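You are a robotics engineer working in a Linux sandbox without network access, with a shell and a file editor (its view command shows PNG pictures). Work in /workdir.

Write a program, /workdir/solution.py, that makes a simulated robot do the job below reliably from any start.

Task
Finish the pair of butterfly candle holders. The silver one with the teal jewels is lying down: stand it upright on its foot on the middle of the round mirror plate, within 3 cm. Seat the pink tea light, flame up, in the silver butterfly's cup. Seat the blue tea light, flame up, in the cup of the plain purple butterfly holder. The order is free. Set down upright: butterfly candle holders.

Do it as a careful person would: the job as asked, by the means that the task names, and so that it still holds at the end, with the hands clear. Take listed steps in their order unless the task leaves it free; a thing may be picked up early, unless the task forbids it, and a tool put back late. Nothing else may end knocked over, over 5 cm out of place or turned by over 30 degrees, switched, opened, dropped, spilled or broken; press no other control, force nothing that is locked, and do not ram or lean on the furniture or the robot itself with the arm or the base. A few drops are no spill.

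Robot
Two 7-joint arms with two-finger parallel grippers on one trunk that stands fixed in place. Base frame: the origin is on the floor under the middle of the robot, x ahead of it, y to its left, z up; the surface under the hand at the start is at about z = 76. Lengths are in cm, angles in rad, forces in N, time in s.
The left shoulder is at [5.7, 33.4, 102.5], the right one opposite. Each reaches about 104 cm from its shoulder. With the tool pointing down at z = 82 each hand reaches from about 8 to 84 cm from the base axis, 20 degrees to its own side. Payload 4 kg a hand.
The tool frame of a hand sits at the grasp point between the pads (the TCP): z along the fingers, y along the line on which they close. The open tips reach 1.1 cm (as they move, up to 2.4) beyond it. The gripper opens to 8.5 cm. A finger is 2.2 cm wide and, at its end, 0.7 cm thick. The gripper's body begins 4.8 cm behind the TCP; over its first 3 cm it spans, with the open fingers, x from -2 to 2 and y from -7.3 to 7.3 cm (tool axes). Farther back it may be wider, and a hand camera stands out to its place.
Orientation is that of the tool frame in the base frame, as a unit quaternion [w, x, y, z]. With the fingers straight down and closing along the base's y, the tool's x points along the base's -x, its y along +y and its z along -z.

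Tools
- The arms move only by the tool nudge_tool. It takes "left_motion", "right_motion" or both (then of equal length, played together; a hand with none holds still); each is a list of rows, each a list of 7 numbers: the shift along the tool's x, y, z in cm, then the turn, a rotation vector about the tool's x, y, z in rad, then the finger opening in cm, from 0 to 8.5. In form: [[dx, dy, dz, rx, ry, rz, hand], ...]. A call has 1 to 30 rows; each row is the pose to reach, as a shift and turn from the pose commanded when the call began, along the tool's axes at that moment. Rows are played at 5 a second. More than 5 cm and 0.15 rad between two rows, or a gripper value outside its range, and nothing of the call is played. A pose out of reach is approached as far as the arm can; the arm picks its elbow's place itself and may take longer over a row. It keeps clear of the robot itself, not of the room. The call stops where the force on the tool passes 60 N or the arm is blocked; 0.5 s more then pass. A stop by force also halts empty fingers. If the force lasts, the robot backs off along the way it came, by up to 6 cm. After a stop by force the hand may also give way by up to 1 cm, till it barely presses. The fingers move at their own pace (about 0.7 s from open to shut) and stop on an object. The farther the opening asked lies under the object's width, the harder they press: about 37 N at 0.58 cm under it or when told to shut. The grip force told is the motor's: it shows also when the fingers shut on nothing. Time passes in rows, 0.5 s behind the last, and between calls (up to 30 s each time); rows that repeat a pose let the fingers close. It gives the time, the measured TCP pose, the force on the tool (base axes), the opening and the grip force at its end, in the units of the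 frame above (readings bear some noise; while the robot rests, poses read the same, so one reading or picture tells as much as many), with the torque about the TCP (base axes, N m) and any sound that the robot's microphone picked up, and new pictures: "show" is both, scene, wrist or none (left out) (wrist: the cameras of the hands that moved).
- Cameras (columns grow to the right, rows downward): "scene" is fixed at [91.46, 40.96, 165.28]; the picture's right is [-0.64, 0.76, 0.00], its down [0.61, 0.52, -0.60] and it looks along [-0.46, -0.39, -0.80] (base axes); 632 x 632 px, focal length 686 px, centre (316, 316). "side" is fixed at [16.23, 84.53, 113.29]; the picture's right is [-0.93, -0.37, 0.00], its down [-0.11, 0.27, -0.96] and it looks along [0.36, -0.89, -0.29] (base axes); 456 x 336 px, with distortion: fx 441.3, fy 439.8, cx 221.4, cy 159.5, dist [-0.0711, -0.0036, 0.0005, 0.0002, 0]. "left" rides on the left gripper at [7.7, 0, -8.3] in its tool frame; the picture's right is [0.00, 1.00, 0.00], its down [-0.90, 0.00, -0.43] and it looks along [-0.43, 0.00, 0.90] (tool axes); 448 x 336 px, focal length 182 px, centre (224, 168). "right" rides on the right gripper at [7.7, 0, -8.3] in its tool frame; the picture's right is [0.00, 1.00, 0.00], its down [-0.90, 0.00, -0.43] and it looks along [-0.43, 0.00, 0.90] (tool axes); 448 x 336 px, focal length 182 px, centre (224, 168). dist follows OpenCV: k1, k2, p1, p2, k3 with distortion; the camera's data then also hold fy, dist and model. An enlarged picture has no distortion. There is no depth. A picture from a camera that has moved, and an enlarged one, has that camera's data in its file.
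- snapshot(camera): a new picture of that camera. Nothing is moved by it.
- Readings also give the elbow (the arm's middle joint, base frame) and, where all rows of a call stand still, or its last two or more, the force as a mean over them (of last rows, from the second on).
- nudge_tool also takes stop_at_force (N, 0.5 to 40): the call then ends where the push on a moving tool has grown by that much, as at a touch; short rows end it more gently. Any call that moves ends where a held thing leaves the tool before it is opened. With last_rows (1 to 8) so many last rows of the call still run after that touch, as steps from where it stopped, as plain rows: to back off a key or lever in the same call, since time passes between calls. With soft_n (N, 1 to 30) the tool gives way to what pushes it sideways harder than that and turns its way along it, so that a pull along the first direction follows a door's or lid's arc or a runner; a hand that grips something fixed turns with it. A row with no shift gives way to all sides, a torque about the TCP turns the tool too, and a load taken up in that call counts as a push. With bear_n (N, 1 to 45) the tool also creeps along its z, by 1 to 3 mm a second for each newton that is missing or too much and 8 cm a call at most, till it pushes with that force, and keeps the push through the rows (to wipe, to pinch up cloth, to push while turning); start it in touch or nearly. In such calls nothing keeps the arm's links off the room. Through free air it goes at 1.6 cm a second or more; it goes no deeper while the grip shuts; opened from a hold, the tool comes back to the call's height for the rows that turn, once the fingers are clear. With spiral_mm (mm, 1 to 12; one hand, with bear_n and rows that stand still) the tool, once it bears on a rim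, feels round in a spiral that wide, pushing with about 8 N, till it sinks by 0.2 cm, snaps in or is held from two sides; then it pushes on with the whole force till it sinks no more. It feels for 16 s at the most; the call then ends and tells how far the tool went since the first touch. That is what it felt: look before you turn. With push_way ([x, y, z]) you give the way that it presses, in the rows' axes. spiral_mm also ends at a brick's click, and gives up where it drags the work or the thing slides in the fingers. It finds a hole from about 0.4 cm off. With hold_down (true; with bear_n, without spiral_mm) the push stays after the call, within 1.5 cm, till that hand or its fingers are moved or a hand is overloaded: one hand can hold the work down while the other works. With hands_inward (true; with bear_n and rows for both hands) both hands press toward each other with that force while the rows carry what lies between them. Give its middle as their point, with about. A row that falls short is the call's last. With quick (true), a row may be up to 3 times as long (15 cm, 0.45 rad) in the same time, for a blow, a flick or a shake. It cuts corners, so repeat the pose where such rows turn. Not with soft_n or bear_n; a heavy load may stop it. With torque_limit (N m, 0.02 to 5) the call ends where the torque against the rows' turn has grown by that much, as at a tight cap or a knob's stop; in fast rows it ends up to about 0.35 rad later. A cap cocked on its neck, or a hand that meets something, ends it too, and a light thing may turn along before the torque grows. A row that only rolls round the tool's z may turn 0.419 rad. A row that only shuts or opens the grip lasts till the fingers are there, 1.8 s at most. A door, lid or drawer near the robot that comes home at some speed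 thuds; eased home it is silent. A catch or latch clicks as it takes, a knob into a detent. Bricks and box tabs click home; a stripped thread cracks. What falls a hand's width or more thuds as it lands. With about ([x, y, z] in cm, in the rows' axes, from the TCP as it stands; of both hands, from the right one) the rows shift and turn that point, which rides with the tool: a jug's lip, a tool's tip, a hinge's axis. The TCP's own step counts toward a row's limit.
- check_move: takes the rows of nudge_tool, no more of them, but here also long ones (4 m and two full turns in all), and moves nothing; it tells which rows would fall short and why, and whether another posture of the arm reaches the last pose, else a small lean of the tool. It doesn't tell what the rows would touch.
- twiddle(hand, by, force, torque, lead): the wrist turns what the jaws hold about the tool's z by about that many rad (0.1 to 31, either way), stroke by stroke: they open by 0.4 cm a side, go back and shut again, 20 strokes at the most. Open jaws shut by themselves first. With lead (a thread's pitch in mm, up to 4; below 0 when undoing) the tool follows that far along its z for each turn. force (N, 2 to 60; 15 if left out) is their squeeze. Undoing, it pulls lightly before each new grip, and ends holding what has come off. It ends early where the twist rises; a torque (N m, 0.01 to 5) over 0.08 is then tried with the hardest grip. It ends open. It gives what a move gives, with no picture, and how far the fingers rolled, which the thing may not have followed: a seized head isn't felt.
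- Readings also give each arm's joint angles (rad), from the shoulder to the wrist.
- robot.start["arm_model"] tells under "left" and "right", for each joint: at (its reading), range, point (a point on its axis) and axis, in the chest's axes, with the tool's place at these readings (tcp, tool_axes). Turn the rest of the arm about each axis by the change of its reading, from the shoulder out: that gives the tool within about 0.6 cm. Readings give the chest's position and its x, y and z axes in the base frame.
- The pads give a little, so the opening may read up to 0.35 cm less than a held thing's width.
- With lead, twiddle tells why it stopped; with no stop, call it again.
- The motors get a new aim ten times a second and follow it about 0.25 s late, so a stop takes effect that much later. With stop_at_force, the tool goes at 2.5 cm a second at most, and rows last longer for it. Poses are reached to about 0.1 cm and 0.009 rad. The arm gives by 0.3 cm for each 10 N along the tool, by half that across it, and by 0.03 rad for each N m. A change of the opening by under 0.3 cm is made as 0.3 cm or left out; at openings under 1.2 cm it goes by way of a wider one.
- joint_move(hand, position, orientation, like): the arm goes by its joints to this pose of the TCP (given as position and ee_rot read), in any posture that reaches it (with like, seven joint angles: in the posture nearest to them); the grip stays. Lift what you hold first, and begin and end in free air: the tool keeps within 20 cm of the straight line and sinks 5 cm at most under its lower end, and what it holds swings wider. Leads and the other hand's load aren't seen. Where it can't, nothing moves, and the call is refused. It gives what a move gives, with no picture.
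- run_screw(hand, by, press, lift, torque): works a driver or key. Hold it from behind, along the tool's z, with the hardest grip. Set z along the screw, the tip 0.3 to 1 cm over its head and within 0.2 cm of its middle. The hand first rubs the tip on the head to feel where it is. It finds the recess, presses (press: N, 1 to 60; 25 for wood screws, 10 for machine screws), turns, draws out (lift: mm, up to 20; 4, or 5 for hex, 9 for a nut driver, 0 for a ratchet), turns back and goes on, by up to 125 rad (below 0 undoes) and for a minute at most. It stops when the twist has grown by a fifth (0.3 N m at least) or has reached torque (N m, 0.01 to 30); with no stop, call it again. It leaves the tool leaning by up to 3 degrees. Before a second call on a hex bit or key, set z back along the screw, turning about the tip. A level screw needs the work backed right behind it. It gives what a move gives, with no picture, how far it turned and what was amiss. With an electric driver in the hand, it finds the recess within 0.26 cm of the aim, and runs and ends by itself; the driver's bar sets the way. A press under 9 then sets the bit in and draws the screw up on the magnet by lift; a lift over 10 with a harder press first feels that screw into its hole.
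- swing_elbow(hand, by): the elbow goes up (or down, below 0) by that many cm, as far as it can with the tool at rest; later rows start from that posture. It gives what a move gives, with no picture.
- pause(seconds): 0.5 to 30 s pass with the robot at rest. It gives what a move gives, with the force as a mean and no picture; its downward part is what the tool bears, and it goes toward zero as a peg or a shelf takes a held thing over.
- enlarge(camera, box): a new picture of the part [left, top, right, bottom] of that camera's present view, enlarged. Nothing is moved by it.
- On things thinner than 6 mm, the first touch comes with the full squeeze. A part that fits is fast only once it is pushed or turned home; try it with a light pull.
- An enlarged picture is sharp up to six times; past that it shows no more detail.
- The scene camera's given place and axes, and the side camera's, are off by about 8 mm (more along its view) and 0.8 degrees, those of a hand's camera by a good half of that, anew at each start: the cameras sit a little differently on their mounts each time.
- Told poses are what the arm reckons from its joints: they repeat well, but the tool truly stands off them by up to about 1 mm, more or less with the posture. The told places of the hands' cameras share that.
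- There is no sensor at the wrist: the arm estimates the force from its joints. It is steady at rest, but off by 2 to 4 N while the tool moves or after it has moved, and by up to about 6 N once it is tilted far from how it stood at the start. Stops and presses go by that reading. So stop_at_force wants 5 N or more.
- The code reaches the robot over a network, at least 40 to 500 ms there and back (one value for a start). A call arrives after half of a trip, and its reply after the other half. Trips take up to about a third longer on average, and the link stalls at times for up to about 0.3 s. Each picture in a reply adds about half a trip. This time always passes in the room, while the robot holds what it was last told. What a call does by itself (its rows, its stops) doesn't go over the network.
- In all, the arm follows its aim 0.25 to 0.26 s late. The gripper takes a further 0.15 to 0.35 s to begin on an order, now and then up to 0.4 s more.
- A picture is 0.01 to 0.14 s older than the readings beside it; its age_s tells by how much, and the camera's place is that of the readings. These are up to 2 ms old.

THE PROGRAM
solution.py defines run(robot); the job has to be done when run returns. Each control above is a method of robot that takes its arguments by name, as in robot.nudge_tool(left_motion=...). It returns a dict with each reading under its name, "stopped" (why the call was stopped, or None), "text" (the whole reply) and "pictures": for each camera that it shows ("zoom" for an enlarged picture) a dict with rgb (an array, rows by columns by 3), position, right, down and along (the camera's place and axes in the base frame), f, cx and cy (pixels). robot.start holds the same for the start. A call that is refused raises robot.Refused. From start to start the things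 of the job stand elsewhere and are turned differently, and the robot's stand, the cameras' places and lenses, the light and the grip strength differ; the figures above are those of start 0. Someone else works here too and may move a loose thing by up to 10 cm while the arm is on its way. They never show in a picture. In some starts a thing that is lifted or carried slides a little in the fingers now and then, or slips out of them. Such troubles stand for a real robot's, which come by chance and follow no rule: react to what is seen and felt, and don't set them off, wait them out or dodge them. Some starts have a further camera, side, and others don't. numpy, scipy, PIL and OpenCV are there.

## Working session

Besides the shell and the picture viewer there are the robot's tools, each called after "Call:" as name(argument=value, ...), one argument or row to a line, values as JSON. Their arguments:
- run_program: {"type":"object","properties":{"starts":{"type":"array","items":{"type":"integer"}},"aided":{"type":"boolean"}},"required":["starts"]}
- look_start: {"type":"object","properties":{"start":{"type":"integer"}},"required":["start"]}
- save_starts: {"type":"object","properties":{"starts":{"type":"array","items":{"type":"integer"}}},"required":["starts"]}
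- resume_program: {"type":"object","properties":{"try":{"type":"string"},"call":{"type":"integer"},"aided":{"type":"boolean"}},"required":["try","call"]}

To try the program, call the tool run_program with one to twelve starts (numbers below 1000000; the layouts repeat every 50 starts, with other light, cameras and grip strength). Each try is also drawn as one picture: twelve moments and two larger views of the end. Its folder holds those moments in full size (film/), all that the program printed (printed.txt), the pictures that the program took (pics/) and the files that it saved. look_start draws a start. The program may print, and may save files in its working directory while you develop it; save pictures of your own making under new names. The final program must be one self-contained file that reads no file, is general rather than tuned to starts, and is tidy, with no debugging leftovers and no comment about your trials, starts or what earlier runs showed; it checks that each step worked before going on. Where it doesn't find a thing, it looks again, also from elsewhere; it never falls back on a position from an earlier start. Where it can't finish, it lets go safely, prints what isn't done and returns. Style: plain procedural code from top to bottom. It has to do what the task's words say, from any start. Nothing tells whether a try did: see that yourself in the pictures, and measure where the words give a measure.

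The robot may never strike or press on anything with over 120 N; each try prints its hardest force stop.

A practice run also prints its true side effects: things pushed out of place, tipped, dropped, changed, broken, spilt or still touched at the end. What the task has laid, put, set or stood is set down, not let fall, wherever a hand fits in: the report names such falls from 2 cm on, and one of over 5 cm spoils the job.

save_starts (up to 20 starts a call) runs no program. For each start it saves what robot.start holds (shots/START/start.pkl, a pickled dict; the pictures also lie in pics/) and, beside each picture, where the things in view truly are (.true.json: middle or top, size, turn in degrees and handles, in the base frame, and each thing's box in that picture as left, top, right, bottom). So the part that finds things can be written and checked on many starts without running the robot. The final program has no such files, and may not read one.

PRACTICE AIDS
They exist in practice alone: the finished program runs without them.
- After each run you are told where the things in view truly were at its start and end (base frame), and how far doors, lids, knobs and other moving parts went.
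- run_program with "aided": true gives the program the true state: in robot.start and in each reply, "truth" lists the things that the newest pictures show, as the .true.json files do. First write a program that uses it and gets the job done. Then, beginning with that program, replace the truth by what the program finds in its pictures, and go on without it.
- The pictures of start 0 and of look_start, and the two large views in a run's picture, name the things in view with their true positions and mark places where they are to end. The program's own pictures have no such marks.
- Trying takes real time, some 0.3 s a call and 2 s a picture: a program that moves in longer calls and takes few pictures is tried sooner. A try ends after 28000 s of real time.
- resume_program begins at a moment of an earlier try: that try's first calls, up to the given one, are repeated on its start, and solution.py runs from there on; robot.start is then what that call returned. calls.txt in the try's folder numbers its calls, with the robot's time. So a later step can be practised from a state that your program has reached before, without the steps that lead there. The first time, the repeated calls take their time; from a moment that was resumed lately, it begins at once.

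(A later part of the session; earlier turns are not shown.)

```bash
cd /workdir; cat dev/p2_motion.py dev/p3_plan.py
```

```text
# ---------------------------------------------------------------- kinematics and clearance

# Balls (x, y, z, radius) that cover the hand, in the tool frame; the fingers are added by opening.
HAND_BALLS = np.array(
    [(0, 0, z, 4.3) for z in (-26, -21, -16.5, -12.5)]
    + [(8.2, 0, -9.6, 2.0), (5, 0, -11.3, 1.2), (-4.3, 0, -9.8, 2.3)]
    + [(x, side * y, z, r) for side in (1, -1) for x, y, z, r in
       ((5.5, 2.5, -15.5, 2.8), (0, 1.8, -7, 2.5), (0, 5.6, -7.3, 1.8))])
# Boxes (low corner, high corner) of the trunk: its beam, its pole and the two arm mounts.
TRUNK_BOXES = np.array([[(-7, -48, 60), (17, 48, 74)], [(-10, -4, 74), (-1, 4, 200)],
                        [(1, 28, 74), (11, 38, 107)], [(1, -38, 74), (11, -28, 107)]], float)
# Boxes to keep out of, from the table's near right corner: the glue gun, its stick, the lamp, the trays,
# the sponge, the stamp with its pad, the bowl and the jars along the back.
TABLE_BOXES = np.array([[(30, 43.1, 0), (37, 48.1, 13)], [(37, 43.8, 0), (46, 50.3, 13)],
                        [(26.5, 43.8, 10.5), (31, 46.3, 12)], [(33.5, 29.8, 38.5), (90, 48.8, 43)],
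                        [(25, 8, 0), (50, 36, 2.5)], [(26, 143, 0), (38, 160, 4)], [(38, 126, 0), (52, 160, 9)],
                        [(45, 111, 0), (52, 123, 10)], [(52, 0, 0), (90, 160, 16)]], float)


def forward(hand, q):
    """TCP, tool rotation, joint places and joint axes for an array of postures."""
    model = S.robot.start["arm_model"][hand]
    chest = np.array(S.robot.start["chest position"])
    R, t = np.tile(np.eye(3), (len(q), 1, 1)), np.zeros((len(q), 3))
    places, axes = [], []
    for i in range(7):
        axis, point = unit(np.array(model["axis"][i])), chest + model["point"][i]
        places.append(R @ point + t)
        axes.append(R @ axis)
        K, angle = np.cross(np.eye(3), axis), (q[:, i] - model["at"][i])[:, None, None]
        R = R @ (np.eye(3) + np.sin(angle) * K + (1 - np.cos(angle)) * (K @ K))
        t = places[-1] - R @ point
    return R @ (chest + model["tcp"]) + t, R @ np.transpose(model["tool_axes"]), np.stack(places, 1), np.stack(axes, 1)


def joint_range(hand):
    return np.transpose(S.robot.start["arm_model"][hand]["range"])


def step_toward(hand, q, p, R, damping):
    """One least-motion step of the postures q toward the poses (p, R), and how far off they were."""
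    tcp, tool, places, axes = forward(hand, q)
    error = np.hstack([(p - tcp) / 50, rotvec(R @ tool.transpose(0, 2, 1))])
    J = np.concatenate([np.cross(axes, tcp[:, None] - places) / 50, axes], 2)
    move = (J @ np.linalg.solve(J.transpose(0, 2, 1) @ J + damping * np.eye(6), error[..., None]))[..., 0]
    move /= np.maximum(1, np.abs(move).max(1, keepdims=True) / 0.6)
    return np.clip(q + move, *joint_range(hand)), np.linalg.norm(error, axis=1)


def finger_balls(gap):
    half = gap / 2
    return np.array([(0, side * y, z, r) for side in (1, -1) for y, z, r in
                     ((0.3 * gap + 3.9, -4, 1.7), (half + 1, -2, 1.5), (half + 0.5, 0.3, 1.1))])


def arm_balls(hand, q, gap, load=None):
    """Centres and radii of balls that cover the arm, the hand and the points `load` in the tool frame."""
    tcp, tool, places, _ = forward(hand, q)
    upper = places[:, 1, None] + np.linspace(0.4, 1, 5)[:, None] * (places[:, 3, None] - places[:, 1, None])
    fore = places[:, 3, None] + np.linspace(0.2, 1, 5)[:, None] * (places[:, 5, None] - places[:, 3, None])
    local = np.vstack([HAND_BALLS, finger_balls(gap)])
    if load is not None:
        local = np.vstack([local, np.column_stack([load, np.full(len(load), 0.2)])])
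    centres = np.concatenate([upper, fore, tcp[:, None] + local[:, :3] @ tool.transpose(0, 2, 1)], 1)
    return centres, np.r_[[5.5] * 4, 6.5, [5.2] * 5, local[:, 3]]


def box_distance(points, box):
    outside = np.maximum(box[0] - points, points - box[1])
    return np.linalg.norm(np.maximum(outside, 0), axis=-1) + np.minimum(outside.max(-1), 0)


def thing_points(ignore):
    """Points on the loose things but those named; of a holder named as (name, "cup") the wings still count."""
    clouds = [apply(pose, WING_CLOUD if (name, "cup") in ignore else cloud_of(name))
              for name, pose in S.things.items() if name not in ("mirror", *ignore)]
    return np.vstack(clouds + [np.zeros((1, 3))])


def comfort(hand, q, gap, ignore=(), load=None):
    """For each posture: 1 where it is well clear of everything and of the joints' ends, below 0 where it collides."""
    centres, radii = arm_balls(hand, q, gap, load)
    other = HANDS[hand == "left"]
    other_centres, other_radii = arm_balls(other, S.planned.get(other, joints(other))[None], OPEN)
    bulk = 10 + len(HAND_BALLS)
    room = np.where(centres[:, :bulk, 0] > S.corner[0] - 8, centres[:, :bulk, 2] - TABLE_Z - radii[:bulk], 9)
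    gaps = [room[:, :10] / 6, room[:, 10:] / 2, (centres[:, bulk:, 2] - TABLE_Z) / 0.2 + 1]
    gaps += [(box_distance(centres, S.corner + box) - radii) / 2.5 for box in TABLE_BOXES]
    gaps += [(box_distance(centres[:, 4:], box) - radii[4:]) / 5 for box in TRUNK_BOXES]
    gaps.append((cKDTree(thing_points(ignore)).query(centres, distance_upper_bound=14)[0] - radii)
                / np.where(np.arange(len(radii)) < 10, 5, 2.5))
    gaps.append((cKDTree(other_centres[0]).query(centres)[0] - other_radii.max() - radii) / 6)
    own = np.linalg.norm(centres[:, :4, None] - centres[:, None, 10:bulk], axis=-1).min(1)
    gaps.append((own - 5.5 - radii[10:bulk]) / 4)
    low, high = joint_range(hand)
    gaps.append(np.minimum(q - low, high - q) / 0.25)
    return np.minimum(np.hstack(gaps).min(1), 1)


def postures_for(hand, pose, count=60):
    """Distinct postures that reach the pose."""
    q = np.random.default_rng(0).uniform(*joint_range(hand), (count, 7)) * (0.5, 0.5, 0.7, 1, 0.7, 1, 1)
    q[:, 1] = np.abs(q[:, 1])
    q[0] = joints(hand)
    for damping in [0.02] * 14 + [1e-4] * 8:
        q, error = step_toward(hand, q, *pose, damping)
    q = q[error < 0.005]
    return q[np.unique(np.round(q / 0.35), axis=0, return_index=True)[1]]


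def follow(hand, q, poses):
    """The postures that the arm passes from each q along the poses, and whether it keeps up with ease."""
    path, ease = [], np.ones(len(q))
    for pose in poses:
        last = q
        for _ in range(3):
            q, error = step_toward(hand, q, *pose, 1e-4)
        ease = np.minimum(ease, np.minimum(2.5 - np.abs(q - last).max(1) / 0.25, 2 - error / 0.01))
        path.append(q)
        if ease.max() < 0:
            break
    return np.stack(path, 1), np.maximum(ease, -1)


def rate(hand, q, start, legs):
    """Worst comfort from each posture q at `start` along legs of (waypoints, opening, ignore, load); end postures."""
    score = np.ones(len(q))
    for waypoints, gap, ignore, load in legs:
        if not (score > 0).any():
            break
        path, ease = follow(hand, q, [start] + steps_along(start, waypoints, 3.0, 0.15))
        score = np.minimum(score, ease)
        alive = score > 0
        if alive.any():
            clear = comfort(hand, path[alive].reshape(-1, 7), gap, ignore, load)
            score[alive] = np.minimum(score[alive], clear.reshape(alive.sum(), -1).min(1))
        q, start = path[:, -1], waypoints[-1]
    return score, q


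def best_posture(hand, start, legs):
    """The posture at `start` from which the legs are best driven; None if there is none."""
    q = postures_for(hand, start)
    score = rate(hand, q, start, legs)[0]
    if score.max(initial=-9) < 0.1:
        return None
    return q[np.argmax(np.minimum(score, 0.6) - 0.05 * np.linalg.norm(q - joints(hand), axis=1))]


# ---------------------------------------------------------------- motion

def joints(hand):
    return np.array(S.reading[hand + "_joint angles"], float)


def tool_pose(hand, reading=None):
    reading = reading or S.reading
    w, x, y, z = reading[hand + "_ee_rot"]
    return np.array(reading[hand + "_position"], float), Rotation.from_quat([x, y, z, w]).as_matrix()


def note_reading(hand, reading, aim):
    """Keep the readings and the pose that the hand was last told; return why it stopped, if it did."""
    S.reading = reading
    actual = tool_pose(hand)
    reached = np.linalg.norm(actual[0] - aim[0]) < 0.4 and np.linalg.norm(rotvec(actual[1].T @ aim[1])) < 0.03
    S.aim[hand] = aim if reached and not reading["stopped"] else actual
    return reading["stopped"]


def move(hand, waypoints, gap=None, step=3.0, swing=0.1, **options):
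    """Drive the tool along straight lines through the waypoints; return why it stopped, if it did."""
    if gap is not None:
        S.gap[hand] = gap
    poses = steps_along(S.aim[hand], waypoints, step, swing)
    for first in range(0, len(poses), 30):
        chunk, back = poses[first:first + 30], invert(S.aim[hand])
        local = [compose(back, pose) for pose in chunk]
        rows = [np.r_[p, rotvec(R), S.gap[hand]].tolist() for p, R in local]
        try:
            stopped = note_reading(hand, S.robot.nudge_tool(**{hand + "_motion": rows}, **options), chunk[-1])
        except S.robot.Refused as refusal:
            return str(refusal)
        if stopped:
            return stopped
        if np.linalg.norm(S.aim[hand][0] - chunk[-1][0]) > 1.5:
            return "out of reach"
    return None


def glide(hand, waypoints, **options):
    """A move that has to get through."""
    stopped = move(hand, waypoints, **options)
    if stopped:
        raise Setback(f"the {hand} arm stopped: {stopped}")


def set_fingers(hand, gap):
    """Open or shut the fingers where the tool stands; return their opening."""
    move(hand, [S.aim[hand]] * 3, gap)
    return S.reading[hand + "_finger_gap"]


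def joint_route(hand, goal, ignore=(), load=None):
    """Postures on a clear way from the present one to the goal, by one or two stops; None if none is found."""
    start, share = joints(hand), np.linspace(0, 1, 13)[1:, None]

    def legs(a, b):
        """The postures between pairs of ends, each leg's least comfort, and its liking."""
        a, b = np.broadcast_arrays(a, b)
        ways = a[:, None] + share * (b - a)[:, None]
        clear = comfort(hand, ways.reshape(-1, 7), S.gap[hand], ignore, load).reshape(len(ways), -1)
        tcp = forward(hand, ways.reshape(-1, 7))[0].reshape(len(ways), -1, 3)
        length = np.linalg.norm(np.diff(tcp, axis=1), axis=2).sum(1)
        return ways, clear.min(1), -0.5 * (1 - clear.mean(1)) - 0.002 * length - 0.05 * np.linalg.norm(b - a, axis=1)

    needed = min(0.25, comfort(hand, np.array([start, goal]), S.gap[hand], ignore, load).min() - 0.05)
    spread = S.rng.normal(size=(200, 7)) * S.rng.uniform(0.05, 0.7, (200, 1))
    stops = start + S.rng.uniform(0, 1, (200, 1)) * (goal - start) + spread
    stops = np.vstack([(start + goal) / 2, np.clip(stops, *(joint_range(hand) + [[0.3], [-0.3]]))])
    (out, out_clear, out_liking), (home, home_clear, home_liking) = legs(start, stops), legs(stops, goal)
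    clear = np.minimum(out_clear, home_clear)
    best = np.argmax(clear + out_liking + home_liking - 9 * (clear < needed))
    if clear[best] >= needed:
        return np.vstack([start, out[best], home[best]])
    first, last = (np.argsort(-np.minimum(c, needed) - 0.01 * S.rng.random(len(c)))[:20] for c in (out_clear, home_clear))
    first, last = np.repeat(first, 20), np.tile(last, 20)
    middle, clear, liking = legs(stops[first], stops[last])
    clear = np.minimum(clear, np.minimum(out_clear[first], home_clear[last]))
    best = np.argmax(clear + liking + out_liking[first] + home_liking[last] - 9 * (clear < needed))
    return np.vstack([start, out[first[best]], middle[best], home[last[best]]]) if clear[best] >= needed else None


def travel(hand, route, pose):
    """Take the arm by its joints through the postures of the route, the last of which has the tool at `pose`."""
    tcp, tool, _, _ = forward(hand, route)
    at = 0
    while at < len(route) - 1:
        to = at + 1
        while to < len(route) - 1:
            line = np.linspace(route[at], route[to + 1], to + 2 - at)
            chord = np.linspace(tcp[at], tcp[to + 1], to + 2 - at)
            if (np.abs(line - route[at:to + 2]).max() > 0.05 or np.abs(route[to + 1] - route[at]).max() > 2.0
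                    or np.linalg.norm(chord - tcp[at:to + 2], axis=1).max() > 4.0):
                break
            to += 1
        aim = pose if to == len(route) - 1 else (tcp[to], tool[to])
        x, y, z, w = Rotation.from_matrix(aim[1]).as_quat().tolist()
        try:
            reading = S.robot.joint_move(hand=hand, position=aim[0].tolist(), orientation=[w, x, y, z],
                                         like=route[to].tolist())
        except S.robot.Refused as refusal:
            raise Setback(f"the {hand} arm cannot travel: {refusal}") from None
        if note_reading(hand, reading, aim):
            raise Setback(f"the {hand} arm stopped: {reading['stopped']}")
        at = to



# ---------------------------------------------------------------- planning a transfer

EASY, TIGHT = 0.55, 0.2  # scores of a plan that is taken at once, and of the worst that is taken at all
LIGHT_LEAN = 0.21        # the hand leans this far off the wings while it seats a light
TOPPLED = 0.7            # a light tilted by more than this does not come back upright
LOOK_HEIGHT = 5.5        # a light this far over its seat leaves the cup in view


def wing_grip(dip):
    """The tool in a holder's frame, from behind across the hind wings, pointing down by `dip`; and the width held."""
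    return backed((np.array([0, -1.43, 3.1]), tool_rotation(np.pi / 2, np.pi / 2 - dip)), 0.3), 7.37


def cup_grip(heading, lean):
    """The tool in a holder's frame, the finger tips round the cup; and the width held."""
    return backed((np.array([0, CUP_Y, 1.4]), tool_rotation(heading, lean)), 1.8), 4.25


def light_grip(heading, lean):
    """The tool in a light's frame, the finger tips round the upper part of its body; and the width held."""
    return backed((np.array([0, 0, 0.7 + 0.35 * lean ** 2]), tool_rotation(heading, lean)), 2.2), 3.72


def wheel_grip(quarter, lean, depth):
    """The same for a light on its side, the tips `depth` below its axis: across it for even quarters, else on its faces."""
    R = turn("y", -np.pi / 2) @ tool_rotation(quarter * np.pi / 2, lean)
    return backed((np.array([depth, 0, LIGHT_HEIGHT / 2]), R), 2.25), LIGHT_HEIGHT if quarter % 2 else 3.72


def new_job(name, hand, grip, goal, cost, into=None):
    """A transfer of the thing to the pose `goal`.  After setbacks the costs are stirred, to try other ways."""
    riders = [light for light in LIGHTS if name in HOLDERS and seated(light, name)]
    return SimpleNamespace(name=name, hand=hand, grip=grip[0], held=invert(grip[0]), width=grip[1], goal=goal, into=into,
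                           opening=min(grip[1] + 2.3, OPEN), release=min(grip[1] + 1.3, OPEN), carried=[name] + riders,
                           cost=cost + S.rng.uniform(0, 0.1 * S.failures[name]))


def seated(light, holder):
    if light not in S.things or holder not in S.things:
        return False
    pose = compose(invert(S.things[holder]), S.things[light])
    return np.hypot(pose[0][0], pose[0][1] - CUP_Y) < 0.7 and pose[0][2] < CUP_FLOOR + 0.5 and tilt_of(pose) < 0.15


def cup_near(place, distance):
    """The standing holder whose cup is within the distance of the place, seen from above; None if there is none."""
    return next((holder for holder in HOLDERS if holder in S.things and tilt_of(S.things[holder]) < 0.2
                 and np.linalg.norm((place - cup_of(S.things[holder]))[:2]) < distance), None)


def cup_under(name):
    """The holder on or in whose cup a light is."""
    return cup_near(middle_of(name, S.things[name]), CUP_RADIUS) if name in LIGHTS else None


def grip_frame(name):
    """The pose by which a thing is gripped: a light that is nearly upright counts as upright, and as clear of a cup's rim."""
    pose = S.things[name]
    if name in HOLDERS or tilt_of(pose) > TOPPLED:
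        return pose
    origin, rest = middle_of(name, pose) - middle_of(name, (np.zeros(3), np.eye(3))), nearest_rest(name, pose)[0]
    if cup_under(name):
        origin[2] = max(origin[2], S.things[cup_under(name)][0][2] + CUP_RIM - 0.3)
    elif origin[2] < rest[2] + 0.3:
        origin[2] = rest[2]
    return origin, np.eye(3)


def approach(job, share):
    """The tool on its way in to the grip: at the grip for a share of 0, hovering before it for 1."""
    pick = compose(grip_frame(job.name), job.grip)
    return backed(pick, 9.0 * share) if job.name in HOLDERS else shifted(pick, 8.0 * share * UP)


def pick_legs(job):
    return [([approach(job, 0), shifted(approach(job, 0), 3.0 * UP)], job.opening, job.carried + [(cup_under(job.name), "cup")], None)]


def put_pose(job):
    return compose(job.goal, invert(job.held))


def put_hover(job):
    return shifted(put_pose(job), (LOOK_HEIGHT if job.into else 3.0) * UP)


def way_out(job, put):
    """Waypoints that take the open hand clear of what it has set down."""
    if job.name in HOLDERS:
        return [backed(put, 5.0), shifted(backed(put, 6.0), 7.0 * UP)]
    return [shifted(put, 11.0 * UP)]


def put_legs(job):
    return [([put_pose(job)] + way_out(job, put_pose(job)), job.release, job.carried + [job.into], None)]


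def load_of(job):
    return apply(job.held, cloud_of(job.name)[::2])


def sweep(start, end, corners, height, long_way):
    """Waypoints at one height past the corners, the hand turning evenly with its closing line kept level."""
    line = np.array([start[0], *corners, end[0]])
    line[:, 2] = height
    way = np.r_[0, np.cumsum(np.linalg.norm(np.diff(line, axis=0), axis=1) + 0.01)]
    spin = (heading_of(end[1][:, 1]) - heading_of(start[1][:, 1]) + np.pi) % (2 * np.pi) - np.pi
    pitch = rotvec(start[1].T @ turn("z", -spin) @ end[1])
    spin -= long_way * 2 * np.pi * np.sign(spin)
    shares = np.unique(np.round(np.r_[way / way[-1], np.linspace(0, 1, 7)], 3))
    return [(np.array([np.interp(s * way[-1], way, c) for c in line.T]),
             turn("z", s * spin) @ start[1] @ rotmat(s * pitch)) for s in shares]


def carry_routes(job, start):
    """Ways from `start` to the hover over the goal, as (cost, legs): low and short ones first."""
    load, hover = load_of(job), put_hover(job)
    level = put_pose(job)[0][2] - job.goal[0][2] + TABLE_Z
    ends = [(0.0, hover)]
    if job.into:
        ends = [(0.0, shifted(hover, 7.0 * S.things[job.into][1][:, 1])), (2.2, shifted(hover, 7.0 * UP))]
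    routes = []
    for end_cost, end in ends:
        aside = unit(np.cross(end[0] - start[0], UP) + 1e-6)
        for rise in (5.3, 8.5, 16.0) if job.name in HOLDERS else (2.0, 5.5, 13.0):
            for bend in (0, 12, -12):
                for long_way in (0, 1):
                    corners = [(start[0] + end[0]) / 2 + bend * aside] if bend else []
                    way = sweep(start, end, corners, level + rise, long_way) + [end]
                    legs = [(way, job.width, job.carried, load), ([hover], job.width, job.carried + [job.into], load)]
                    routes.append((end_cost + 0.4 * rise + 0.06 * abs(bend) + 1.0 * long_way, legs))
    return sorted(routes, key=lambda route: route[0])


def hand_clearance(start, legs):
    """A quick test, without the arm: the least gap between the hand with its load and the loose things."""
    waypoints, gap, ignore, load = legs[0]
    balls = np.vstack([HAND_BALLS, finger_balls(gap), np.column_stack([load, np.full(len(load), 0.2)])])
    centres = np.array([apply(pose, balls[:, :3]) for pose in steps_along(start, waypoints, 3.0, 0.15)])
    return (cKDTree(thing_points(ignore)).query(centres, distance_upper_bound=9)[0] - balls[:, 3]).min()


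def best_route(job, q, start, tries, enough):
    """The best way from any of the postures q at `start` to the end of the job: its score, each q's, and its legs."""
    best = (-9, None, None)
    for _, legs in carry_routes(job, start):
        if hand_clearance(start, legs) < 0.6:
            continue
        score = rate(job.hand, q, start, legs + put_legs(job))[0]
        if score.max() > best[0] + 0.05:
            best = (score.max(), score, legs)
        tries -= 1
        if tries == 0 or best[0] > enough:
            break
    return best


def with_other_parked(hand):
    other = HANDS[hand == "left"]
    S.planned = {other: S.parked[other]}


def choose(jobs):
    """The best of the jobs, with the posture to begin it in; None if none can be done."""
    known = {}

    def rated(hand, start, legs):
        key = (hand, np.round(start[0], 2).tobytes(), np.round(start[1], 2).tobytes())
        if key not in known:
            with_other_parked(hand)
            q = postures_for(hand, start)
            known[key] = (q, *rate(hand, q, start, legs))
        return known[key]

    for job in jobs:
        job.score = rated(job.hand, approach(job, 1), pick_legs(job))[1].max(initial=-9)
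        if job.score > TIGHT:
            job.score = min(job.score, rated(job.hand, put_hover(job), put_legs(job))[1].max(initial=-9))
    jobs = sorted((job for job in jobs if job.score > TIGHT), key=lambda job: job.cost - min(job.score, 0.8))
    best, best_liking = None, -np.inf
    for job in jobs[:14]:
        if min(job.score, 0.8) - job.cost < best_liking:
            break
        with_other_parked(job.hand)
        q, pick_score, lifted = rated(job.hand, approach(job, 1), pick_legs(job))
        good = pick_score > max(TIGHT, min(job.score, EASY) - 0.1)
        score, scores, _ = best_route(job, lifted[good], pick_legs(job)[0][0][-1], 20, min(EASY, job.score - 0.1))
        scores = np.minimum(scores, pick_score[good]) if score > TIGHT else pick_score[good] - 1
        liking = min(max(scores.max(), job.score - 0.6), 0.8) - job.cost
        if liking > best_liking:
            best, best_liking = job, liking
            job.posture = q[good][np.argmax(scores - 0.02 * np.linalg.norm(q[good] - joints(job.hand), axis=1))]
            job.chain = score  # DEBUG
    S.planned = {}
    return best


def seat_pose(holder, heading=0.0):
    """Where a light sits in the holder, turned so that a grip from `heading` comes from the cup's open side."""
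    return compose(holder, (np.array([0, CUP_Y, CUP_FLOOR]), turn("z", np.pi / 2 - heading)))


def seating_score(hand, holder):
    """How well the hand could seat a light in a holder standing at this pose."""
    job = new_job("pink", hand, light_grip(0, -LIGHT_LEAN), seat_pose(holder), 0, "silver")
    with_other_parked(hand)
    return rate(hand, postures_for(hand, put_hover(job), 30), put_hover(job), put_legs(job))[0].max(initial=-9)


def plan_standing():
    """A job that takes the silver holder to the middle of the mirror, facing so that its cup can be served."""
    grips = [(wing_grip(np.radians(26)), 0.0), (wing_grip(np.radians(32)), 0.3)]
    if S.things["silver"][1][2, 1] > 0.5:
        up = S.things["silver"][1][2]
        grips = [(cup_grip(heading_of(-up), lean), 0.0) for lean in (0.75, 0.9)]
    jobs = []
    for yaw in np.radians(np.arange(0, 360, 15)):
        goal = (S.things["mirror"][0] + MIRROR_HEIGHT * UP, turn("z", yaw))
        serving = 1.5 * (0.8 - np.clip(max(seating_score(hand, goal) for hand in HANDS), 0, 0.8))
        jobs += [new_job("silver", hand, grip, goal, cost + serving) for hand in HANDS for grip, cost in grips]
    return choose(jobs)


def plan_seating(light, holder):
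    """A job that takes the standing light straight to the holder's cup."""
    if tilt_of(S.things[light]) > TOPPLED or cup_under(light):
        return None
    styles = ((0, -LIGHT_LEAN, 0.0), (0, -0.16, 0.3), (np.pi, LIGHT_LEAN, 0.45), (np.pi, 0.16, 0.6))
    return choose([new_job(light, hand, light_grip(heading + side, lean), seat_pose(S.things[holder], heading), cost, holder)
                   for hand in HANDS for heading in np.radians(np.arange(0, 360, 30)) for side, lean, cost in styles])


def free_spots(job_name, count):
    """Places on the free strip of the table that both arms reach, those farthest from other things first."""
    spots = np.array([(S.corner[0] + x, y, TABLE_Z) for x in (9, 13, 17, 21) for y in range(-18, 19, 3)], float)
    mirror = apply(S.things["mirror"], circle(MIRROR_RADIUS, count=16)) if "mirror" in S.things else np.zeros((1, 3))
    room = cKDTree(np.vstack([thing_points([job_name]), mirror])).query(spots)[0] - (3 if job_name in HOLDERS else 0)
    liking = np.minimum(room, 10) - 0.15 * np.abs(spots[:, 1]) - 0.15 * np.maximum(spots[:, 0] - 55, 0)
    return spots[[i for i in np.argsort(-liking) if room[i] > 3][:count]]


def plan_moving(light):
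    """A job that sets the light down where both arms can take it, turning it up by as much as one grip allows."""
    pose, holder = grip_frame(light), cup_under(light)
    tilt, rest = tilt_of(pose), LIGHT_RESTS[0]
    if tilt > TOPPLED:
        S.things[light] = pose = pose[0], turn("z", heading_of(pose[1][:, 2])) @ turn("y", tilt)
    if tilt > TOPPLED and holder:
        rest = LIGHT_RESTS[1]
        grips = [(wheel_grip(quarter, lean, -0.6 if quarter % 2 else 0.25), 0.3 * abs(lean))
                 for quarter in range(4) for lean in (-0.2, -0.35)]
    elif tilt > 1.9:
        rest = LIGHT_RESTS[1]
        grips = [(wheel_grip(quarter, (1 - quarter) * lean, 0.8), 0.0) for quarter in (0, 2) for lean in (0.2, 0.4, 0.6)]
    elif tilt > TOPPLED:
        grips = [(light_grip(heading, side * lean), abs(lean - 0.8)) for heading, side in ((0, 1), (np.pi, -1))
                 for lean in (0.65, 0.8, 0.95)]
    elif holder:
        slope = S.things[light][1][:, 2]
        grips = [(light_grip(heading, lean), 0.3 * abs(lean) + abs(slope @ turn("z", heading)[:, 1]))
                 for heading in np.radians(np.arange(0, 360, 15)) for lean in (-0.25, -0.4)]
    else:
        grips = [(light_grip(heading, lean), 0.3 * abs(lean))
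                 for heading in np.radians(np.arange(0, 360, 45)) for lean in (0, -0.4, -0.7)]
    if holder:  # the camera has to look into the cup from its open side
        grips = [(grip, cost) for grip, cost in grips if (pose[1] @ grip[0][1])[:, 0] @ S.things[holder][1][:, 1] > 0.3]
    heading = heading_of(pose[1][:, 1]) - np.pi / 2
    return choose([new_job(light, hand, grip, resting(light, rest, heading + spin, spot), cost + 0.03 * rank + 0.05 * abs(spin))
                   for hand in HANDS for rank, spot in enumerate(free_spots(light, 4))
                   for grip, cost in grips for spin in (0.0, 1.0, -1.0)])
```

```bash
cd /workdir; cat dev/p4_vision.py dev/p5_find.py
```

```text
# ---------------------------------------------------------------- fitting outlines to pictures

# Hue (the angle of log red/green, log blue/green) and least saturation of each thing's colour.
TINTS = {"pink": (0.42, 0.06), "purple": (1.24, 0.08), "blue": (2.38, 0.06), "silver": (3.0, 0.10)}


def told_pose(picture):
    axes = np.column_stack([picture[axis] for axis in ("right", "down", "along")])
    return np.array(picture["position"], float), rotmat(rotvec(axes))


def view_of(reading, key, hand):
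    """A hand camera's picture, white-balanced, with the camera's corrected pose."""
    picture, camera = reading["pictures"][key], S.cameras[hand]
    tool = compose(told_pose(picture), invert(camera.told))
    rgb = cv2.GaussianBlur((picture["rgb"] / camera.white).astype(np.float32), (0, 0), 0.9)
    return SimpleNamespace(hand=hand, pose=compose(tool, camera.mount), tool=tool, gap=reading[hand + "_finger_gap"],
                           f=picture["f"], centre=np.array([picture["cx"], picture["cy"]]) - 0.5,
                           rgb=rgb, slopes=np.gradient(rgb, axis=(1, 0)), tints={})


def project(view, points):
    local = (points - view.pose[0]) @ view.pose[1]
    return local[..., :2] / np.maximum(local[..., 2:], 0.5) * view.f + view.centre


def pixels_per_cm(view, point):
    return view.f / max((point - view.pose[0]) @ view.pose[1][:, 2], 1.0)


def sample(image, pixels):
    return cv2.remap(image, pixels.astype(np.float32), None, cv2.INTER_LINEAR)


def tint_map(view, name):
    """How much each pixel has the colour of the thing, from 0 to 1."""
    if name not in view.tints:
        if name in TINTS:
            hue, least = TINTS[name]
            red, green, blue = np.log(view.rgb + 8).transpose(2, 0, 1)
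            chroma = (red - green + 1j * (blue - green)) * np.exp(-1j * hue)
            tint = (chroma.real - 1.6 * np.abs(chroma.imag) - least) / 0.1
        else:
            tint = (130 - view.rgb.mean(2)) / 70
        view.tints[name] = np.clip(tint, 0, 1).astype(np.float32)
    return view.tints[name]


def in_sight(view, points):
    """Which points lie in the picture and not behind the camera's own fingers."""
    pixels = project(view, points)
    seen = ((pixels > 2) & (pixels < np.array(view.rgb.shape[1::-1]) - 3)).all(-1)
    eye, local = apply(invert(view.tool), view.pose[0]), apply(invert(view.tool), points)
    tip = 2.45 - 1.3 * (view.gap / OPEN) ** 2
    for face in (1.1, 0.0, -1.1):
        share = (eye[0] - face) / np.maximum(eye[0] - local[..., 0], 1e-3)
        _, y, z = np.moveaxis(eye + share[..., None] * (local - eye), -1, 0)
        aside = np.abs(y) - view.gap / 2
        seen &= (share > 1) | (z > tip) | (z > -4.6) & ((aside < 0) | (aside > 0.9 + 1.2 * (tip - z)))
    return seen


def edge_points(points, tangents, inside, tinted):
    """Rows of an outline: a point, the edge's direction, a point inside, and whether the thing's colour ends there."""
    return np.column_stack([*np.broadcast_arrays(points, tangents, inside), np.broadcast_to(tinted, len(points))])


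def outline_pixels(view, pose, outline):
    """Where the outline's points lie in the picture, and their outward normals there."""
    points = apply(pose, outline[:, :3])
    pixels = project(view, points)
    normals = unit((project(view, points + 0.02 * outline[:, 3:6] @ pose[1].T) - pixels)[..., ::-1] * (1, -1) + 1e-9)
    outward = ((pixels - project(view, apply(pose, outline[:, 6:9]))) * normals).sum(-1, keepdims=True)
    return pixels, np.where(outward < 0, -normals, normals)


def edge_belief(view, name, pixels, normals, place):
    """The strength of an edge with these normals at the pixels, the belief in it, and how far the thing's colour ends there."""
    right, down = (sample(slope, pixels) for slope in view.slopes)
    across = ((right * normals[..., :1] + down * normals[..., 1:]) ** 2).mean(-1)
    along = ((right * normals[..., 1:] - down * normals[..., :1]) ** 2).mean(-1)
    strength = np.sqrt(np.maximum(across - 3 * along, 0))
    tint, aside = tint_map(view, name), max(2.0, 0.16 * pixels_per_cm(view, place)) * normals
    colour_ends = np.clip(2 * (sample(tint, pixels - aside) - sample(tint, pixels + aside)), 0, 1)
    return strength, strength / (strength + 3), colour_ends


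def twisted(pose, twist, pivot):
    """The pose turned by twist[3:] about the pivot and shifted by twist[:3]."""
    R = rotmat(twist[3:])
    return pivot + twist[:3] + R @ (pose[0] - pivot), R @ pose[1]


def fit(view, name, shape, pose, freedom, reach, pivot=None):
    """Move the pose by the twists in `freedom` (one likely error each) till its outline lies on the picture's edges.

    Edges are sought `reach` pixels far.  Returns the pose and the share of the outline that is borne out,
    which is low unless the thing's colour is there too.
    """
    rng, size = np.random.default_rng(0), len(freedom)
    pivot, x = pose[0] if pivot is None else pivot, np.zeros(size)
    for reach in (reach, max(reach / 3, 4), 4):
        now = twisted(pose, x @ freedom, pivot)
        outline = shape(view, now)
        if len(outline) < 12:
            return pose, 0.0
        pixels, normals = outline_pixels(view, now, outline)
        offsets = np.arange(-int(reach) - 1, int(reach) + 1.1, 0.5)
        lines = pixels[:, None] + offsets[:, None] * normals[:, None]
        strength, belief, colour_ends = edge_belief(view, name, lines, normals[:, None], now[0])
        belief *= np.where(outline[:, 9:] > 0, colour_ends, 1)
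        before, here, after = strength[:, :-2], strength[:, 1:-1], strength[:, 2:]
        row, column = np.nonzero((here > before) & (here >= after) & (belief[:, 1:-1] > 0.2))
        if len(row) < 12:
            return pose, 0.0
        found = offsets[column + 1] + 0.25 * ((before - after) / (before - 2 * here + after - 1e-6))[row, column]
        weight = belief[row, column + 1]
        J = np.column_stack([((project(view, apply(twisted(pose, (x + 0.01 * e) @ freedom, pivot), outline[:, :3]))
                               - pixels) * normals).sum(1) / 0.01 for e in np.eye(size)])[row]
        draws = rng.choice(len(row), (600, min(size + 1, 5)), p=weight ** 3 / (weight ** 3).sum())
        A = J[draws].transpose(0, 2, 1)
        steps = np.linalg.solve(A @ J[draws] + np.eye(size), A @ found[draws, None] - x[:, None])[..., 0]
        steps[0] = 0
        support = np.exp(-0.5 * ((steps @ J.T - found) / (1 + reach / 20)) ** 2) @ weight
        step = steps[np.argmax(support - 0.5 * ((x + steps) ** 2).sum(1))]
        for width in (2.0, 1.5, 1.0, 1.0, 1.0):
            trust = weight * np.exp(-0.5 * ((J @ step - found) / width) ** 2)
            step = np.linalg.solve(J.T @ (trust[:, None] * J) + np.eye(size), J.T @ (trust * found) - x)
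        x = x + step
    borne, tinted = np.bincount(row, trust, len(outline)), outline[:, 9] > 0
    return twisted(pose, x @ freedom, pivot), min(borne.mean(), 2 * (borne[tinted].sum() + 1) / (tinted.sum() + 2))


def likely_poses(view, name, shape, poses, shifts, slack, count=4):
    """Of the poses, each moved by each of the shifts, those whose outlines lie best within `slack` pixels of edges."""
    grid = np.dstack(np.meshgrid(np.arange(view.rgb.shape[1]), np.arange(view.rgb.shape[0])))
    disc = cv2.getStructuringElement(cv2.MORPH_ELLIPSE, (2 * int(slack) + 1,) * 2)
    maps = np.zeros((2, 16, *grid.shape[:2]), np.float32)
    for k, normal in enumerate(circle(1, count=16)[:, :2].astype(np.float32)):
        _, belief, colour_ends = edge_belief(view, name, grid, normal, poses[0][0])
        for tinted, response in enumerate((belief, belief * colour_ends)):
            maps[tinted, k, 1:-1, 1:-1] = cv2.blur(cv2.dilate(response, disc), (3, 3))[1:-1, 1:-1]
    ranked = []
    for pose in poses:
        outline = shape(view, pose)
        outline = outline[np.random.default_rng(0).permutation(len(outline))[:160]]
        normals = outline_pixels(view, pose, outline)[1]
        sector = np.floor(np.arctan2(normals[:, 1], normals[:, 0]) * 8 / np.pi).astype(int)
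        pixels = project(view, apply(pose, outline[:, :3]) + shifts[:, None])
        column, row = np.moveaxis(np.clip(pixels + 0.5, 0, grid[-1, -1]).astype(int), -1, 0)
        score = maps[outline[:, 9].astype(int), sector, row, column].sum(1) / (len(outline) + 15)
        ranked.append((score.max(), shifted(pose, shifts[score.argmax()])))
    return [pose for _, pose in sorted(ranked, key=lambda entry: -entry[0])[:count]]


def shifts_within(reach, step, axes=2):
    """A grid of shifts over the table, or through space."""
    line = np.arange(-int(reach / step), int(reach / step) + 1) * step
    return np.stack(np.meshgrid(line, line, line if axes == 3 else [0.0]), -1).reshape(-1, 3)


def freedom_of(shift=(0, 0, 0), swing=(0, 0, 0), axes=np.eye(3)):
    """Twists along and about the axes, of the given sizes."""
    twists = np.diag(np.r_[shift, swing].astype(float))
    return (twists @ np.kron(np.eye(2), axes.T))[twists.any(1)]


# ---------------------------------------------------------------- outlines of the things

def polyline(corners, spacing):
    """Evenly spaced points on the line through the corners, and its direction there."""
    corners = np.asarray(corners, float)
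    way = np.r_[0, np.cumsum(np.linalg.norm(np.diff(corners, axis=0), axis=1))]
    at = np.arange(spacing / 2, way[-1], spacing)
    ahead, behind = (np.column_stack([np.interp(at + d, way, c) for c in corners.T]) for d in (0.04, -0.04))
    return (ahead + behind) / 2, unit(ahead - behind)


def lathe(profile, eye, count, tinted, creases=True):
    """The visible edges of a convex body of revolution round the z axis; the profile is (radius, height) going up."""
    radius, height = np.transpose(profile)
    out, up = np.diff(height), -np.diff(radius)
    ring, inside = circle(1, count=count), (0, 0, (height[0] + height[-1]) / 2)
    facing = out[:, None] * (ring @ eye - radius[:-1, None]) + (up * (eye[2] - height[:-1]))[:, None] > 0
    parts = []
    for k in range(1, len(profile) - 1):
        border = facing[k - 1] != facing[k]
        edge = edge_points(radius[k] * ring + height[k] * UP, np.cross(UP, ring), inside, border & tinted)
        parts.append(edge[border | facing[k] & creases])
    for k in np.nonzero(out > 0.25)[0]:
        cosine = (radius[k] - up[k] * (eye[2] - height[k]) / out[k]) / np.hypot(*eye[:2])
        for side in (1, -1) if abs(cosine) < 1 else ():
            ends = [(radius[i], 0, height[i]) for i in (k, k + 1)] @ turn("z", heading_of(eye) + side * np.arccos(cosine)).T
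            parts.append(edge_points(*polyline(ends, 0.2), inside, tinted))
    return np.vstack(parts)


def behind_wings(eye, points):
    """Which points, in a holder's frame, the wings hide from the eye."""
    hidden = np.zeros(len(points), bool)
    for side in (1, -1):
        hinge, out = on_wing([(0, 0), (1, 0)], side)
        normal = np.cross(out - hinge, UP)
        near, far = (eye - hinge) @ normal, (points - hinge) @ normal
        crossing = eye + (points - eye) * (near / (near - far + 1e-9))[:, None] - hinge
        flat = np.column_stack([crossing @ (out - hinge), crossing[:, 2]])
        for i in np.nonzero((near * far < 0) & (np.abs(far) > 0.05))[0]:
            hidden[i] |= cv2.pointPolygonTest(WING_OUTLINE.astype(np.float32), tuple(flat[i]), False) > 0
    return hidden


def hand_shape(view, pose):
    """The edges of the open finger pads and of the palm."""
    edges = [((0.862, 4.92, 1.09), (0.862, 4.35, 1.09), (0, 4.6, 0)), ((0.55, 4.25, 1.09), (-0.8, 4.25, 1.09), (0, 4.6, 0)),
             ((-1.066, 4.25, 0.5), (-1.066, 4.25, -2.2), (0, 4.6, -1)), ((0.862, 5.058, 0.3), (0.862, 5.058, 0.95), (0, 4.6, 0)),
             ((1.03, 1.45, -4.81), (1.03, 0.88, -4.81), (1, 1, -5.5)), ((1.03, 0.7, -4.834), (1.03, 0.15, -4.982), (1, 0.4, -5.5))]
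    return np.vstack([edge_points(*polyline(np.array(edge[:2]) * (1, side, 1), 0.09), np.array(edge[2]) * (1, side, 1), True)
                      for edge in edges for side in (1, -1)])


def table_shape(view, pose):
    """From the table's near right corner: its two edges, the dark tray and the glue gun's mat."""
    lines = [[(0, 110), (0, 0), (60, 0)], [(27.3, 32.5), (27.3, 19.8), (33.9, 19.8), (33.9, 32.5), (27.3, 32.5)],
             [(46.2, 38.8), (27.5, 38.1), (26.8, 61.8), (45.3, 62.5)]]
    outline = np.vstack([edge_points(*polyline(np.pad(line, ((0, 0), (0, 1))), 1.3), UP, False) for line in lines])
    return outline[in_sight(view, apply(pose, outline[:, :3]))]


def light_outline(eye):
    body = [(0, 0.07), (LIGHT_RADIUS, 0.07), (LIGHT_RADIUS, 1.65), (1.773, LIGHT_HEIGHT), (0, LIGHT_HEIGHT)]
    flame = [(0.2, 2.1), (0.416, 2.41), (0.306, 3.0), (0.05, FLAME_HEIGHT), (0, FLAME_HEIGHT)]
    body, flame = lathe(body, eye, 60, True), lathe(flame, eye, 20, False, False)
    share = (LIGHT_HEIGHT - eye[2]) / (flame[:, 2] - eye[2])
    under = np.linalg.norm(eye[:2] + share[:, None] * (flame[:, :2] - eye[:2]), axis=1) < LIGHT_RADIUS
    return np.vstack([body, flame[(flame[:, 2] < 3.5) & ~(under & (eye[2] < LIGHT_HEIGHT))]])


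def holder_outline(name, eye):
    ring, cup, tinted = circle(1, count=72), np.array([0, CUP_Y, CUP_RIM]), name == "purple"
    flat, along = polyline(WING_OUTLINE[2:-1], 0.35)
    parts = [edge_points(FOOT_RADIUS * ring + 0.04 * UP, np.cross(UP, ring), 0 * UP, tinted)]
    if eye[2] > CUP_RIM + 0.3 * np.hypot(*eye[:2]):
        parts.append(edge_points(cup + CUP_RADIUS * ring, np.cross(UP, ring), cup, False))
    for side in (1, -1):
        points = on_wing(flat, side)
        parts.append(edge_points(points, on_wing(flat + along, side) - points,
                                 on_wing(flat + 0.3 * along[:, ::-1] * (1, -1), side), tinted))
    if name == "silver":
        facing = (eye - JEWELS) * np.column_stack([np.sign(JEWELS[:, 0]) * np.tan(WING_FOLD), -np.ones(len(JEWELS)), 0 * JEWELS[:, 2]])
        jewels = JEWELS[facing.sum(1) > 0]
        across = unit(np.cross(jewels - eye, (0.3, 0.2, 1)))
        upward = unit(np.cross(jewels - eye, across))
        parts += [edge_points(jewels + 0.2 * (c * across + s * upward), c * upward - s * across, jewels, True)
                  for c, s, _ in circle(1, count=4)]
    return np.vstack(parts)


def shape_of(name):
    """The function that gives what a view shows of the thing's outline at a pose."""
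    def shape(view, pose):
        eye = apply(invert(pose), view.pose[0])
        if name == "mirror":
            ring = circle(1, count=90)
            outline = edge_points(MIRROR_RADIUS * ring + MIRROR_HEIGHT * UP, np.cross(UP, ring), MIRROR_HEIGHT * UP, False)
        else:
            outline = light_outline(eye) if name in LIGHTS else holder_outline(name, eye)
        points = apply(pose, outline[:, :3])
        seen = in_sight(view, points)
        for other, place in {**S.things, name: pose}.items():
            if other in HOLDERS and np.linalg.norm(place[0] - pose[0]) < 25:
                local = apply(invert(place), points)
                own_jewel = (other == name == "silver") & (outline[:, 9] > 0)
                seen &= own_jewel | ~behind_wings(apply(invert(place), view.pose[0]), local)
                if name in LIGHTS:
                    seen &= (np.hypot(local[:, 0], local[:, 1] - CUP_Y) > CUP_RADIUS + 0.3) | (local[:, 2] > CUP_RIM)
            elif other == S.held and name not in LIGHTS:
                seen &= sample(tint_map(view, other), project(view, points)[None])[0] < 0.5
        return outline[seen]
    return shape


# ---------------------------------------------------------------- finding the things

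# The share of a thing's outline that has to be borne out for it to count as seen.
SURE = {"table": 0.25, "mirror": 0.3, "purple": 0.3, "silver": 0.3, "blue": 0.3, "pink": 0.3}
# How a thing can lie on a flat top, as the direction in its own frame that points up.
LIGHT_RESTS = unit(np.array([(0, 0, 1), (-1, 0, 0), (-0.748, 0, -0.664)], float))
HOLDER_RESTS = unit(np.array([(0, 0, 1), (0, -0.9205, -0.3907), (0, 0.987, -0.16),
                              (0.776, -0.628, 0.051), (-0.776, -0.628, 0.051)], float))


def calibrate(hand, reading):
    """Find the colour of the light and, from the open fingers, how the hand's camera truly sits."""
    rgb = reading["pictures"][hand]["rgb"].reshape(-1, 3).astype(float)
    white = np.median(rgb[(rgb.mean(1) > np.median(rgb.mean(1))) & (rgb.max(1) < 250)], axis=0)
    told = compose(invert(tool_pose(hand, reading)), told_pose(reading["pictures"][hand]))
    S.cameras[hand] = SimpleNamespace(white=white / white[1], told=told, mount=told)
    view = view_of(reading, hand, hand)
    rough = likely_poses(view, "hand", hand_shape, [view.tool], shifts_within(2.2, 0.16, 3), 3)[0]
    seen, share = fit(view, "hand", hand_shape, rough, freedom_of([0.4] * 3, [0.005] * 3), 9, view.pose[0])
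    S.cameras[hand].mount = compose(invert(seen), view.pose)
    return share


def snapshot(hand):
    return view_of({**S.reading, **S.robot.snapshot(camera=hand)}, hand, hand)


def close_up(hand, place, radius):
    """An enlarged view of what lies within the radius round the place."""
    whole = S.robot.start["pictures"][hand]
    size = np.array(whole["rgb"].shape[1::-1])
    view = SimpleNamespace(pose=compose(tool_pose(hand), S.cameras[hand].mount), f=whole["f"],
                           centre=np.array([whole["cx"], whole["cy"]]))
    half = size / 2 * np.clip(2 * radius * pixels_per_cm(view, place) / size[1], 1 / 6, 1)
    centre = np.clip(project(view, place), half, size - half)
    box = np.r_[centre - half, centre + half].round().astype(int).tolist()
    return view_of({**S.reading, **S.robot.enlarge(camera=hand, box=box)}, "zoom", hand)


def rests_of(name):
    return LIGHT_RESTS if name in LIGHTS else HOLDER_RESTS[:1 if name == "mirror" else None]


def resting(name, up, heading, place):
    """The pose of the thing with the direction `up` of its frame pointing up and its middle over the place."""
    R = turn("z", heading) @ rotmat(np.cross(up, UP) / np.sinc(np.arccos(up[2]) / np.pi))
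    origin = np.r_[(place - middle_of(name, (np.zeros(3), R)))[:2], TABLE_Z]
    if name == "mirror":
        return origin, R
    if "mirror" in S.things and np.linalg.norm(origin - S.things["mirror"][0]) < MIRROR_RADIUS - 1:
        origin[2] += MIRROR_HEIGHT
    if name in LIGHTS and cup_near(place, 1.2):
        origin[2] = cup_of(S.things[cup_near(place, 1.2)])[2]
    return origin - (cloud_of(name) @ R[2]).min() * UP, R


def nearest_rest(name, pose):
    """The pose in which the thing would lie flat that is most like this one."""
    if name in LIGHTS:
        up = LIGHT_RESTS[np.abs(np.arccos(LIGHT_RESTS[:, 2]) - tilt_of(pose)).argmin()]
        return resting(name, up, heading_of(pose[1][:, 2]) * (up[2] < 1), middle_of(name, pose))
    up = rests_of(name)[(rests_of(name) @ pose[1][2]).argmax()]
    spin = pose[1] @ resting(name, up, 0, pose[0])[1].T
    return resting(name, up, np.arctan2(spin[1, 0] - spin[0, 1], spin[0, 0] + spin[1, 1]), middle_of(name, pose))


def possible(name, pose):
    """Whether the thing can be tilted so far: nothing stands on its head, and no light hangs flame down in a cup."""
    return tilt_of(pose) < (1.9 if name in LIGHTS and cup_near(middle_of(name, pose), CUP_RADIUS) else 2.6)


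def refine(view, name, pose, reach):
    """Fit a roughly known pose, as lying flat unless the picture clearly says otherwise; the pose and its share."""
    shape, pivot = shape_of(name), middle_of(name, pose)
    reach = max(reach * pixels_per_cm(view, pivot), 5)
    flat, share = fit(view, name, shape, nearest_rest(name, pose), freedom_of([0.4, 0.4, 0.06], [0.004, 0.004, 0.08]), reach, pivot)
    share *= possible(name, flat)
    if name != "mirror" and share < 0.6:
        free, free_share = fit(view, name, shape, pose, freedom_of([0.4] * 3, [0.12] * 3), 1.5 * reach, pivot)
        if free_share > share + 0.1 and possible(name, free):
            return free, free_share
    return flat, share


def track(view, name, reach):
    """The pose and the share of a thing that should lie within `reach` of where it was last seen."""
    pose, scale = S.things[name], pixels_per_cm(view, S.things[name][0])
    step = max(reach / 12, 1 / scale)
    rough = likely_poses(view, name, shape_of(name), [pose], shifts_within(reach, step), 1 + step * scale)[0]
    return refine(view, name, rough, 0.3)


def search(view, name, place, reach):
    """The pose and the share of a thing that lies somehow within `reach` of the place."""
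    scale, best = pixels_per_cm(view, place), (None, 0.0)
    step = max(reach / 18, 1.5 / scale)
    for rank, up in enumerate(rests_of(name)):
        unusual = 0.08 * (rank > (name == "silver"))
        count = 48 if name in HOLDERS else 1 if up[2] == 1 else 24
        poses = [resting(name, up, 2 * np.pi * k / count, place) for k in range(count)]
        for rough in likely_poses(view, name, shape_of(name), poses, shifts_within(reach, step), 1 + 0.5 * step * scale):
            pose, share = refine(view, name, rough, 0.6)
            best = (pose, share - unusual) if share - unusual > best[1] else best
        if best[1] > SURE[name] + 0.15:
            break
    return best


def on_table(view, pixels, height):
    """Where the pixels' rays meet the level `height` over the table."""
    rays = np.column_stack([(pixels - view.centre) / view.f, np.ones(len(pixels))]) @ view.pose[1].T
    return view.pose[0] + rays * (TABLE_Z + height - view.pose[0][2]) / np.minimum(rays[:, 2:], -0.05)


def colour_places(view, name):
    """(Liking, place) for the patches of the thing's colour within the arms' reach."""
    height, size = (4.0, 3.0) if name in HOLDERS else (1.5, 1.3)
    grid = np.dstack(np.meshgrid(np.arange(-3, 54, 0.5), np.arange(0, 160, 0.5), [height])) + S.corner
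    density = cv2.GaussianBlur(sample(tint_map(view, name), project(view, grid)), (0, 0), 2 * size)
    peaks = (density == ndimage.maximum_filter(density, 15)) & (density > (0.01 if name == "silver" else 0.12))
    peaks &= np.min([box_distance(grid - height * UP, S.corner + box) for box in TABLE_BOXES[:-1]], axis=0) > 0
    around = cv2.GaussianBlur(density, (0, 0), 4 * size)
    return list(zip((density - around)[peaks], grid[peaks]))


def mirror_places(view):
    """(Liking, place) for the circles of the mirror's size."""
    tiles = [(S.corner + (x, y, 0), np.eye(3)) for x in (10, 22, 34) for y in range(30, 130, 12)]
    tiles = [tile for tile in tiles if in_sight(view, tile[0])]
    poses = likely_poses(view, "mirror", shape_of("mirror"), tiles, shifts_within(6.5, 0.3), 1) if tiles else []
    return [(share, pose[0]) for pose, share in (refine(view, "mirror", pose, 0.5) for pose in poses)]


def best_hands(views, place):
    """The hands whose cameras have the place in sight, the nearer one first."""
    views = [view for view in views if in_sight(view, place + circle(2.0, count=6)).all()]
    return [view.hand for view in sorted(views, key=lambda view: np.linalg.norm(view.pose[0] - place))]


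def find(name, views):
    """Look for the thing where it was last seen, then wherever something like it shows; keep its pose if found."""
    radius = {"mirror": 9.0, "purple": 11.0, "silver": 11.0}.get(name, 4.5)
    places = []
    if name in S.things:
        places.append(middle_of(name, S.things[name]))
        for hand in best_hands(views, places[0]) if name not in S.doubted else ():
            view = close_up(hand, places[0], radius)
            reach = 0.8 * pixels_per_cm(view, places[0])
            if fit(view, name, shape_of(name), S.things[name], freedom_of([0.25] * 3), reach)[1] > SURE[name] + 0.1:
                return True
    likely = [entry for view in views for entry in (mirror_places(view) if name == "mirror" else colour_places(view, name))]
    for _, place in sorted(likely, key=lambda entry: -entry[0]):
        if all(np.linalg.norm((place - other)[:2]) > 0.35 * radius for other in places):
            places.append(place)
    best = (None, 0.0)
    for place in places[:6]:
        reach = {"silver": 10.0, "purple": 5.0}.get(name, 2.5)
        for hand in best_hands(views, place):
            pose, share = search(close_up(hand, place, radius + 0.4 * reach), name, place, reach)
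            share -= 0.08 * (name in S.things and np.linalg.norm(place - places[0]) > 30)
            best = (pose, share) if share > best[1] else best
            if best[1] > SURE[name] + 0.1:
                S.things[name] = best[0]
                return True
    if best[1] > SURE[name]:
        S.things[name] = best[0]
    return best[1] > SURE[name]


def find_table(view):
    """Find the table's near right corner, which tells where the fixed things on it stand."""
    rough = likely_poses(view, "table", table_shape, [(S.corner, np.eye(3))], shifts_within(18, 0.3), 1)[0]
    pose, share = fit(view, "table", table_shape, rough, freedom_of([1, 1, 0], [0, 0, 0.005]), 5)
    if share > SURE["table"]:
        S.corner = pose[0]
    return share > SURE["table"]
```

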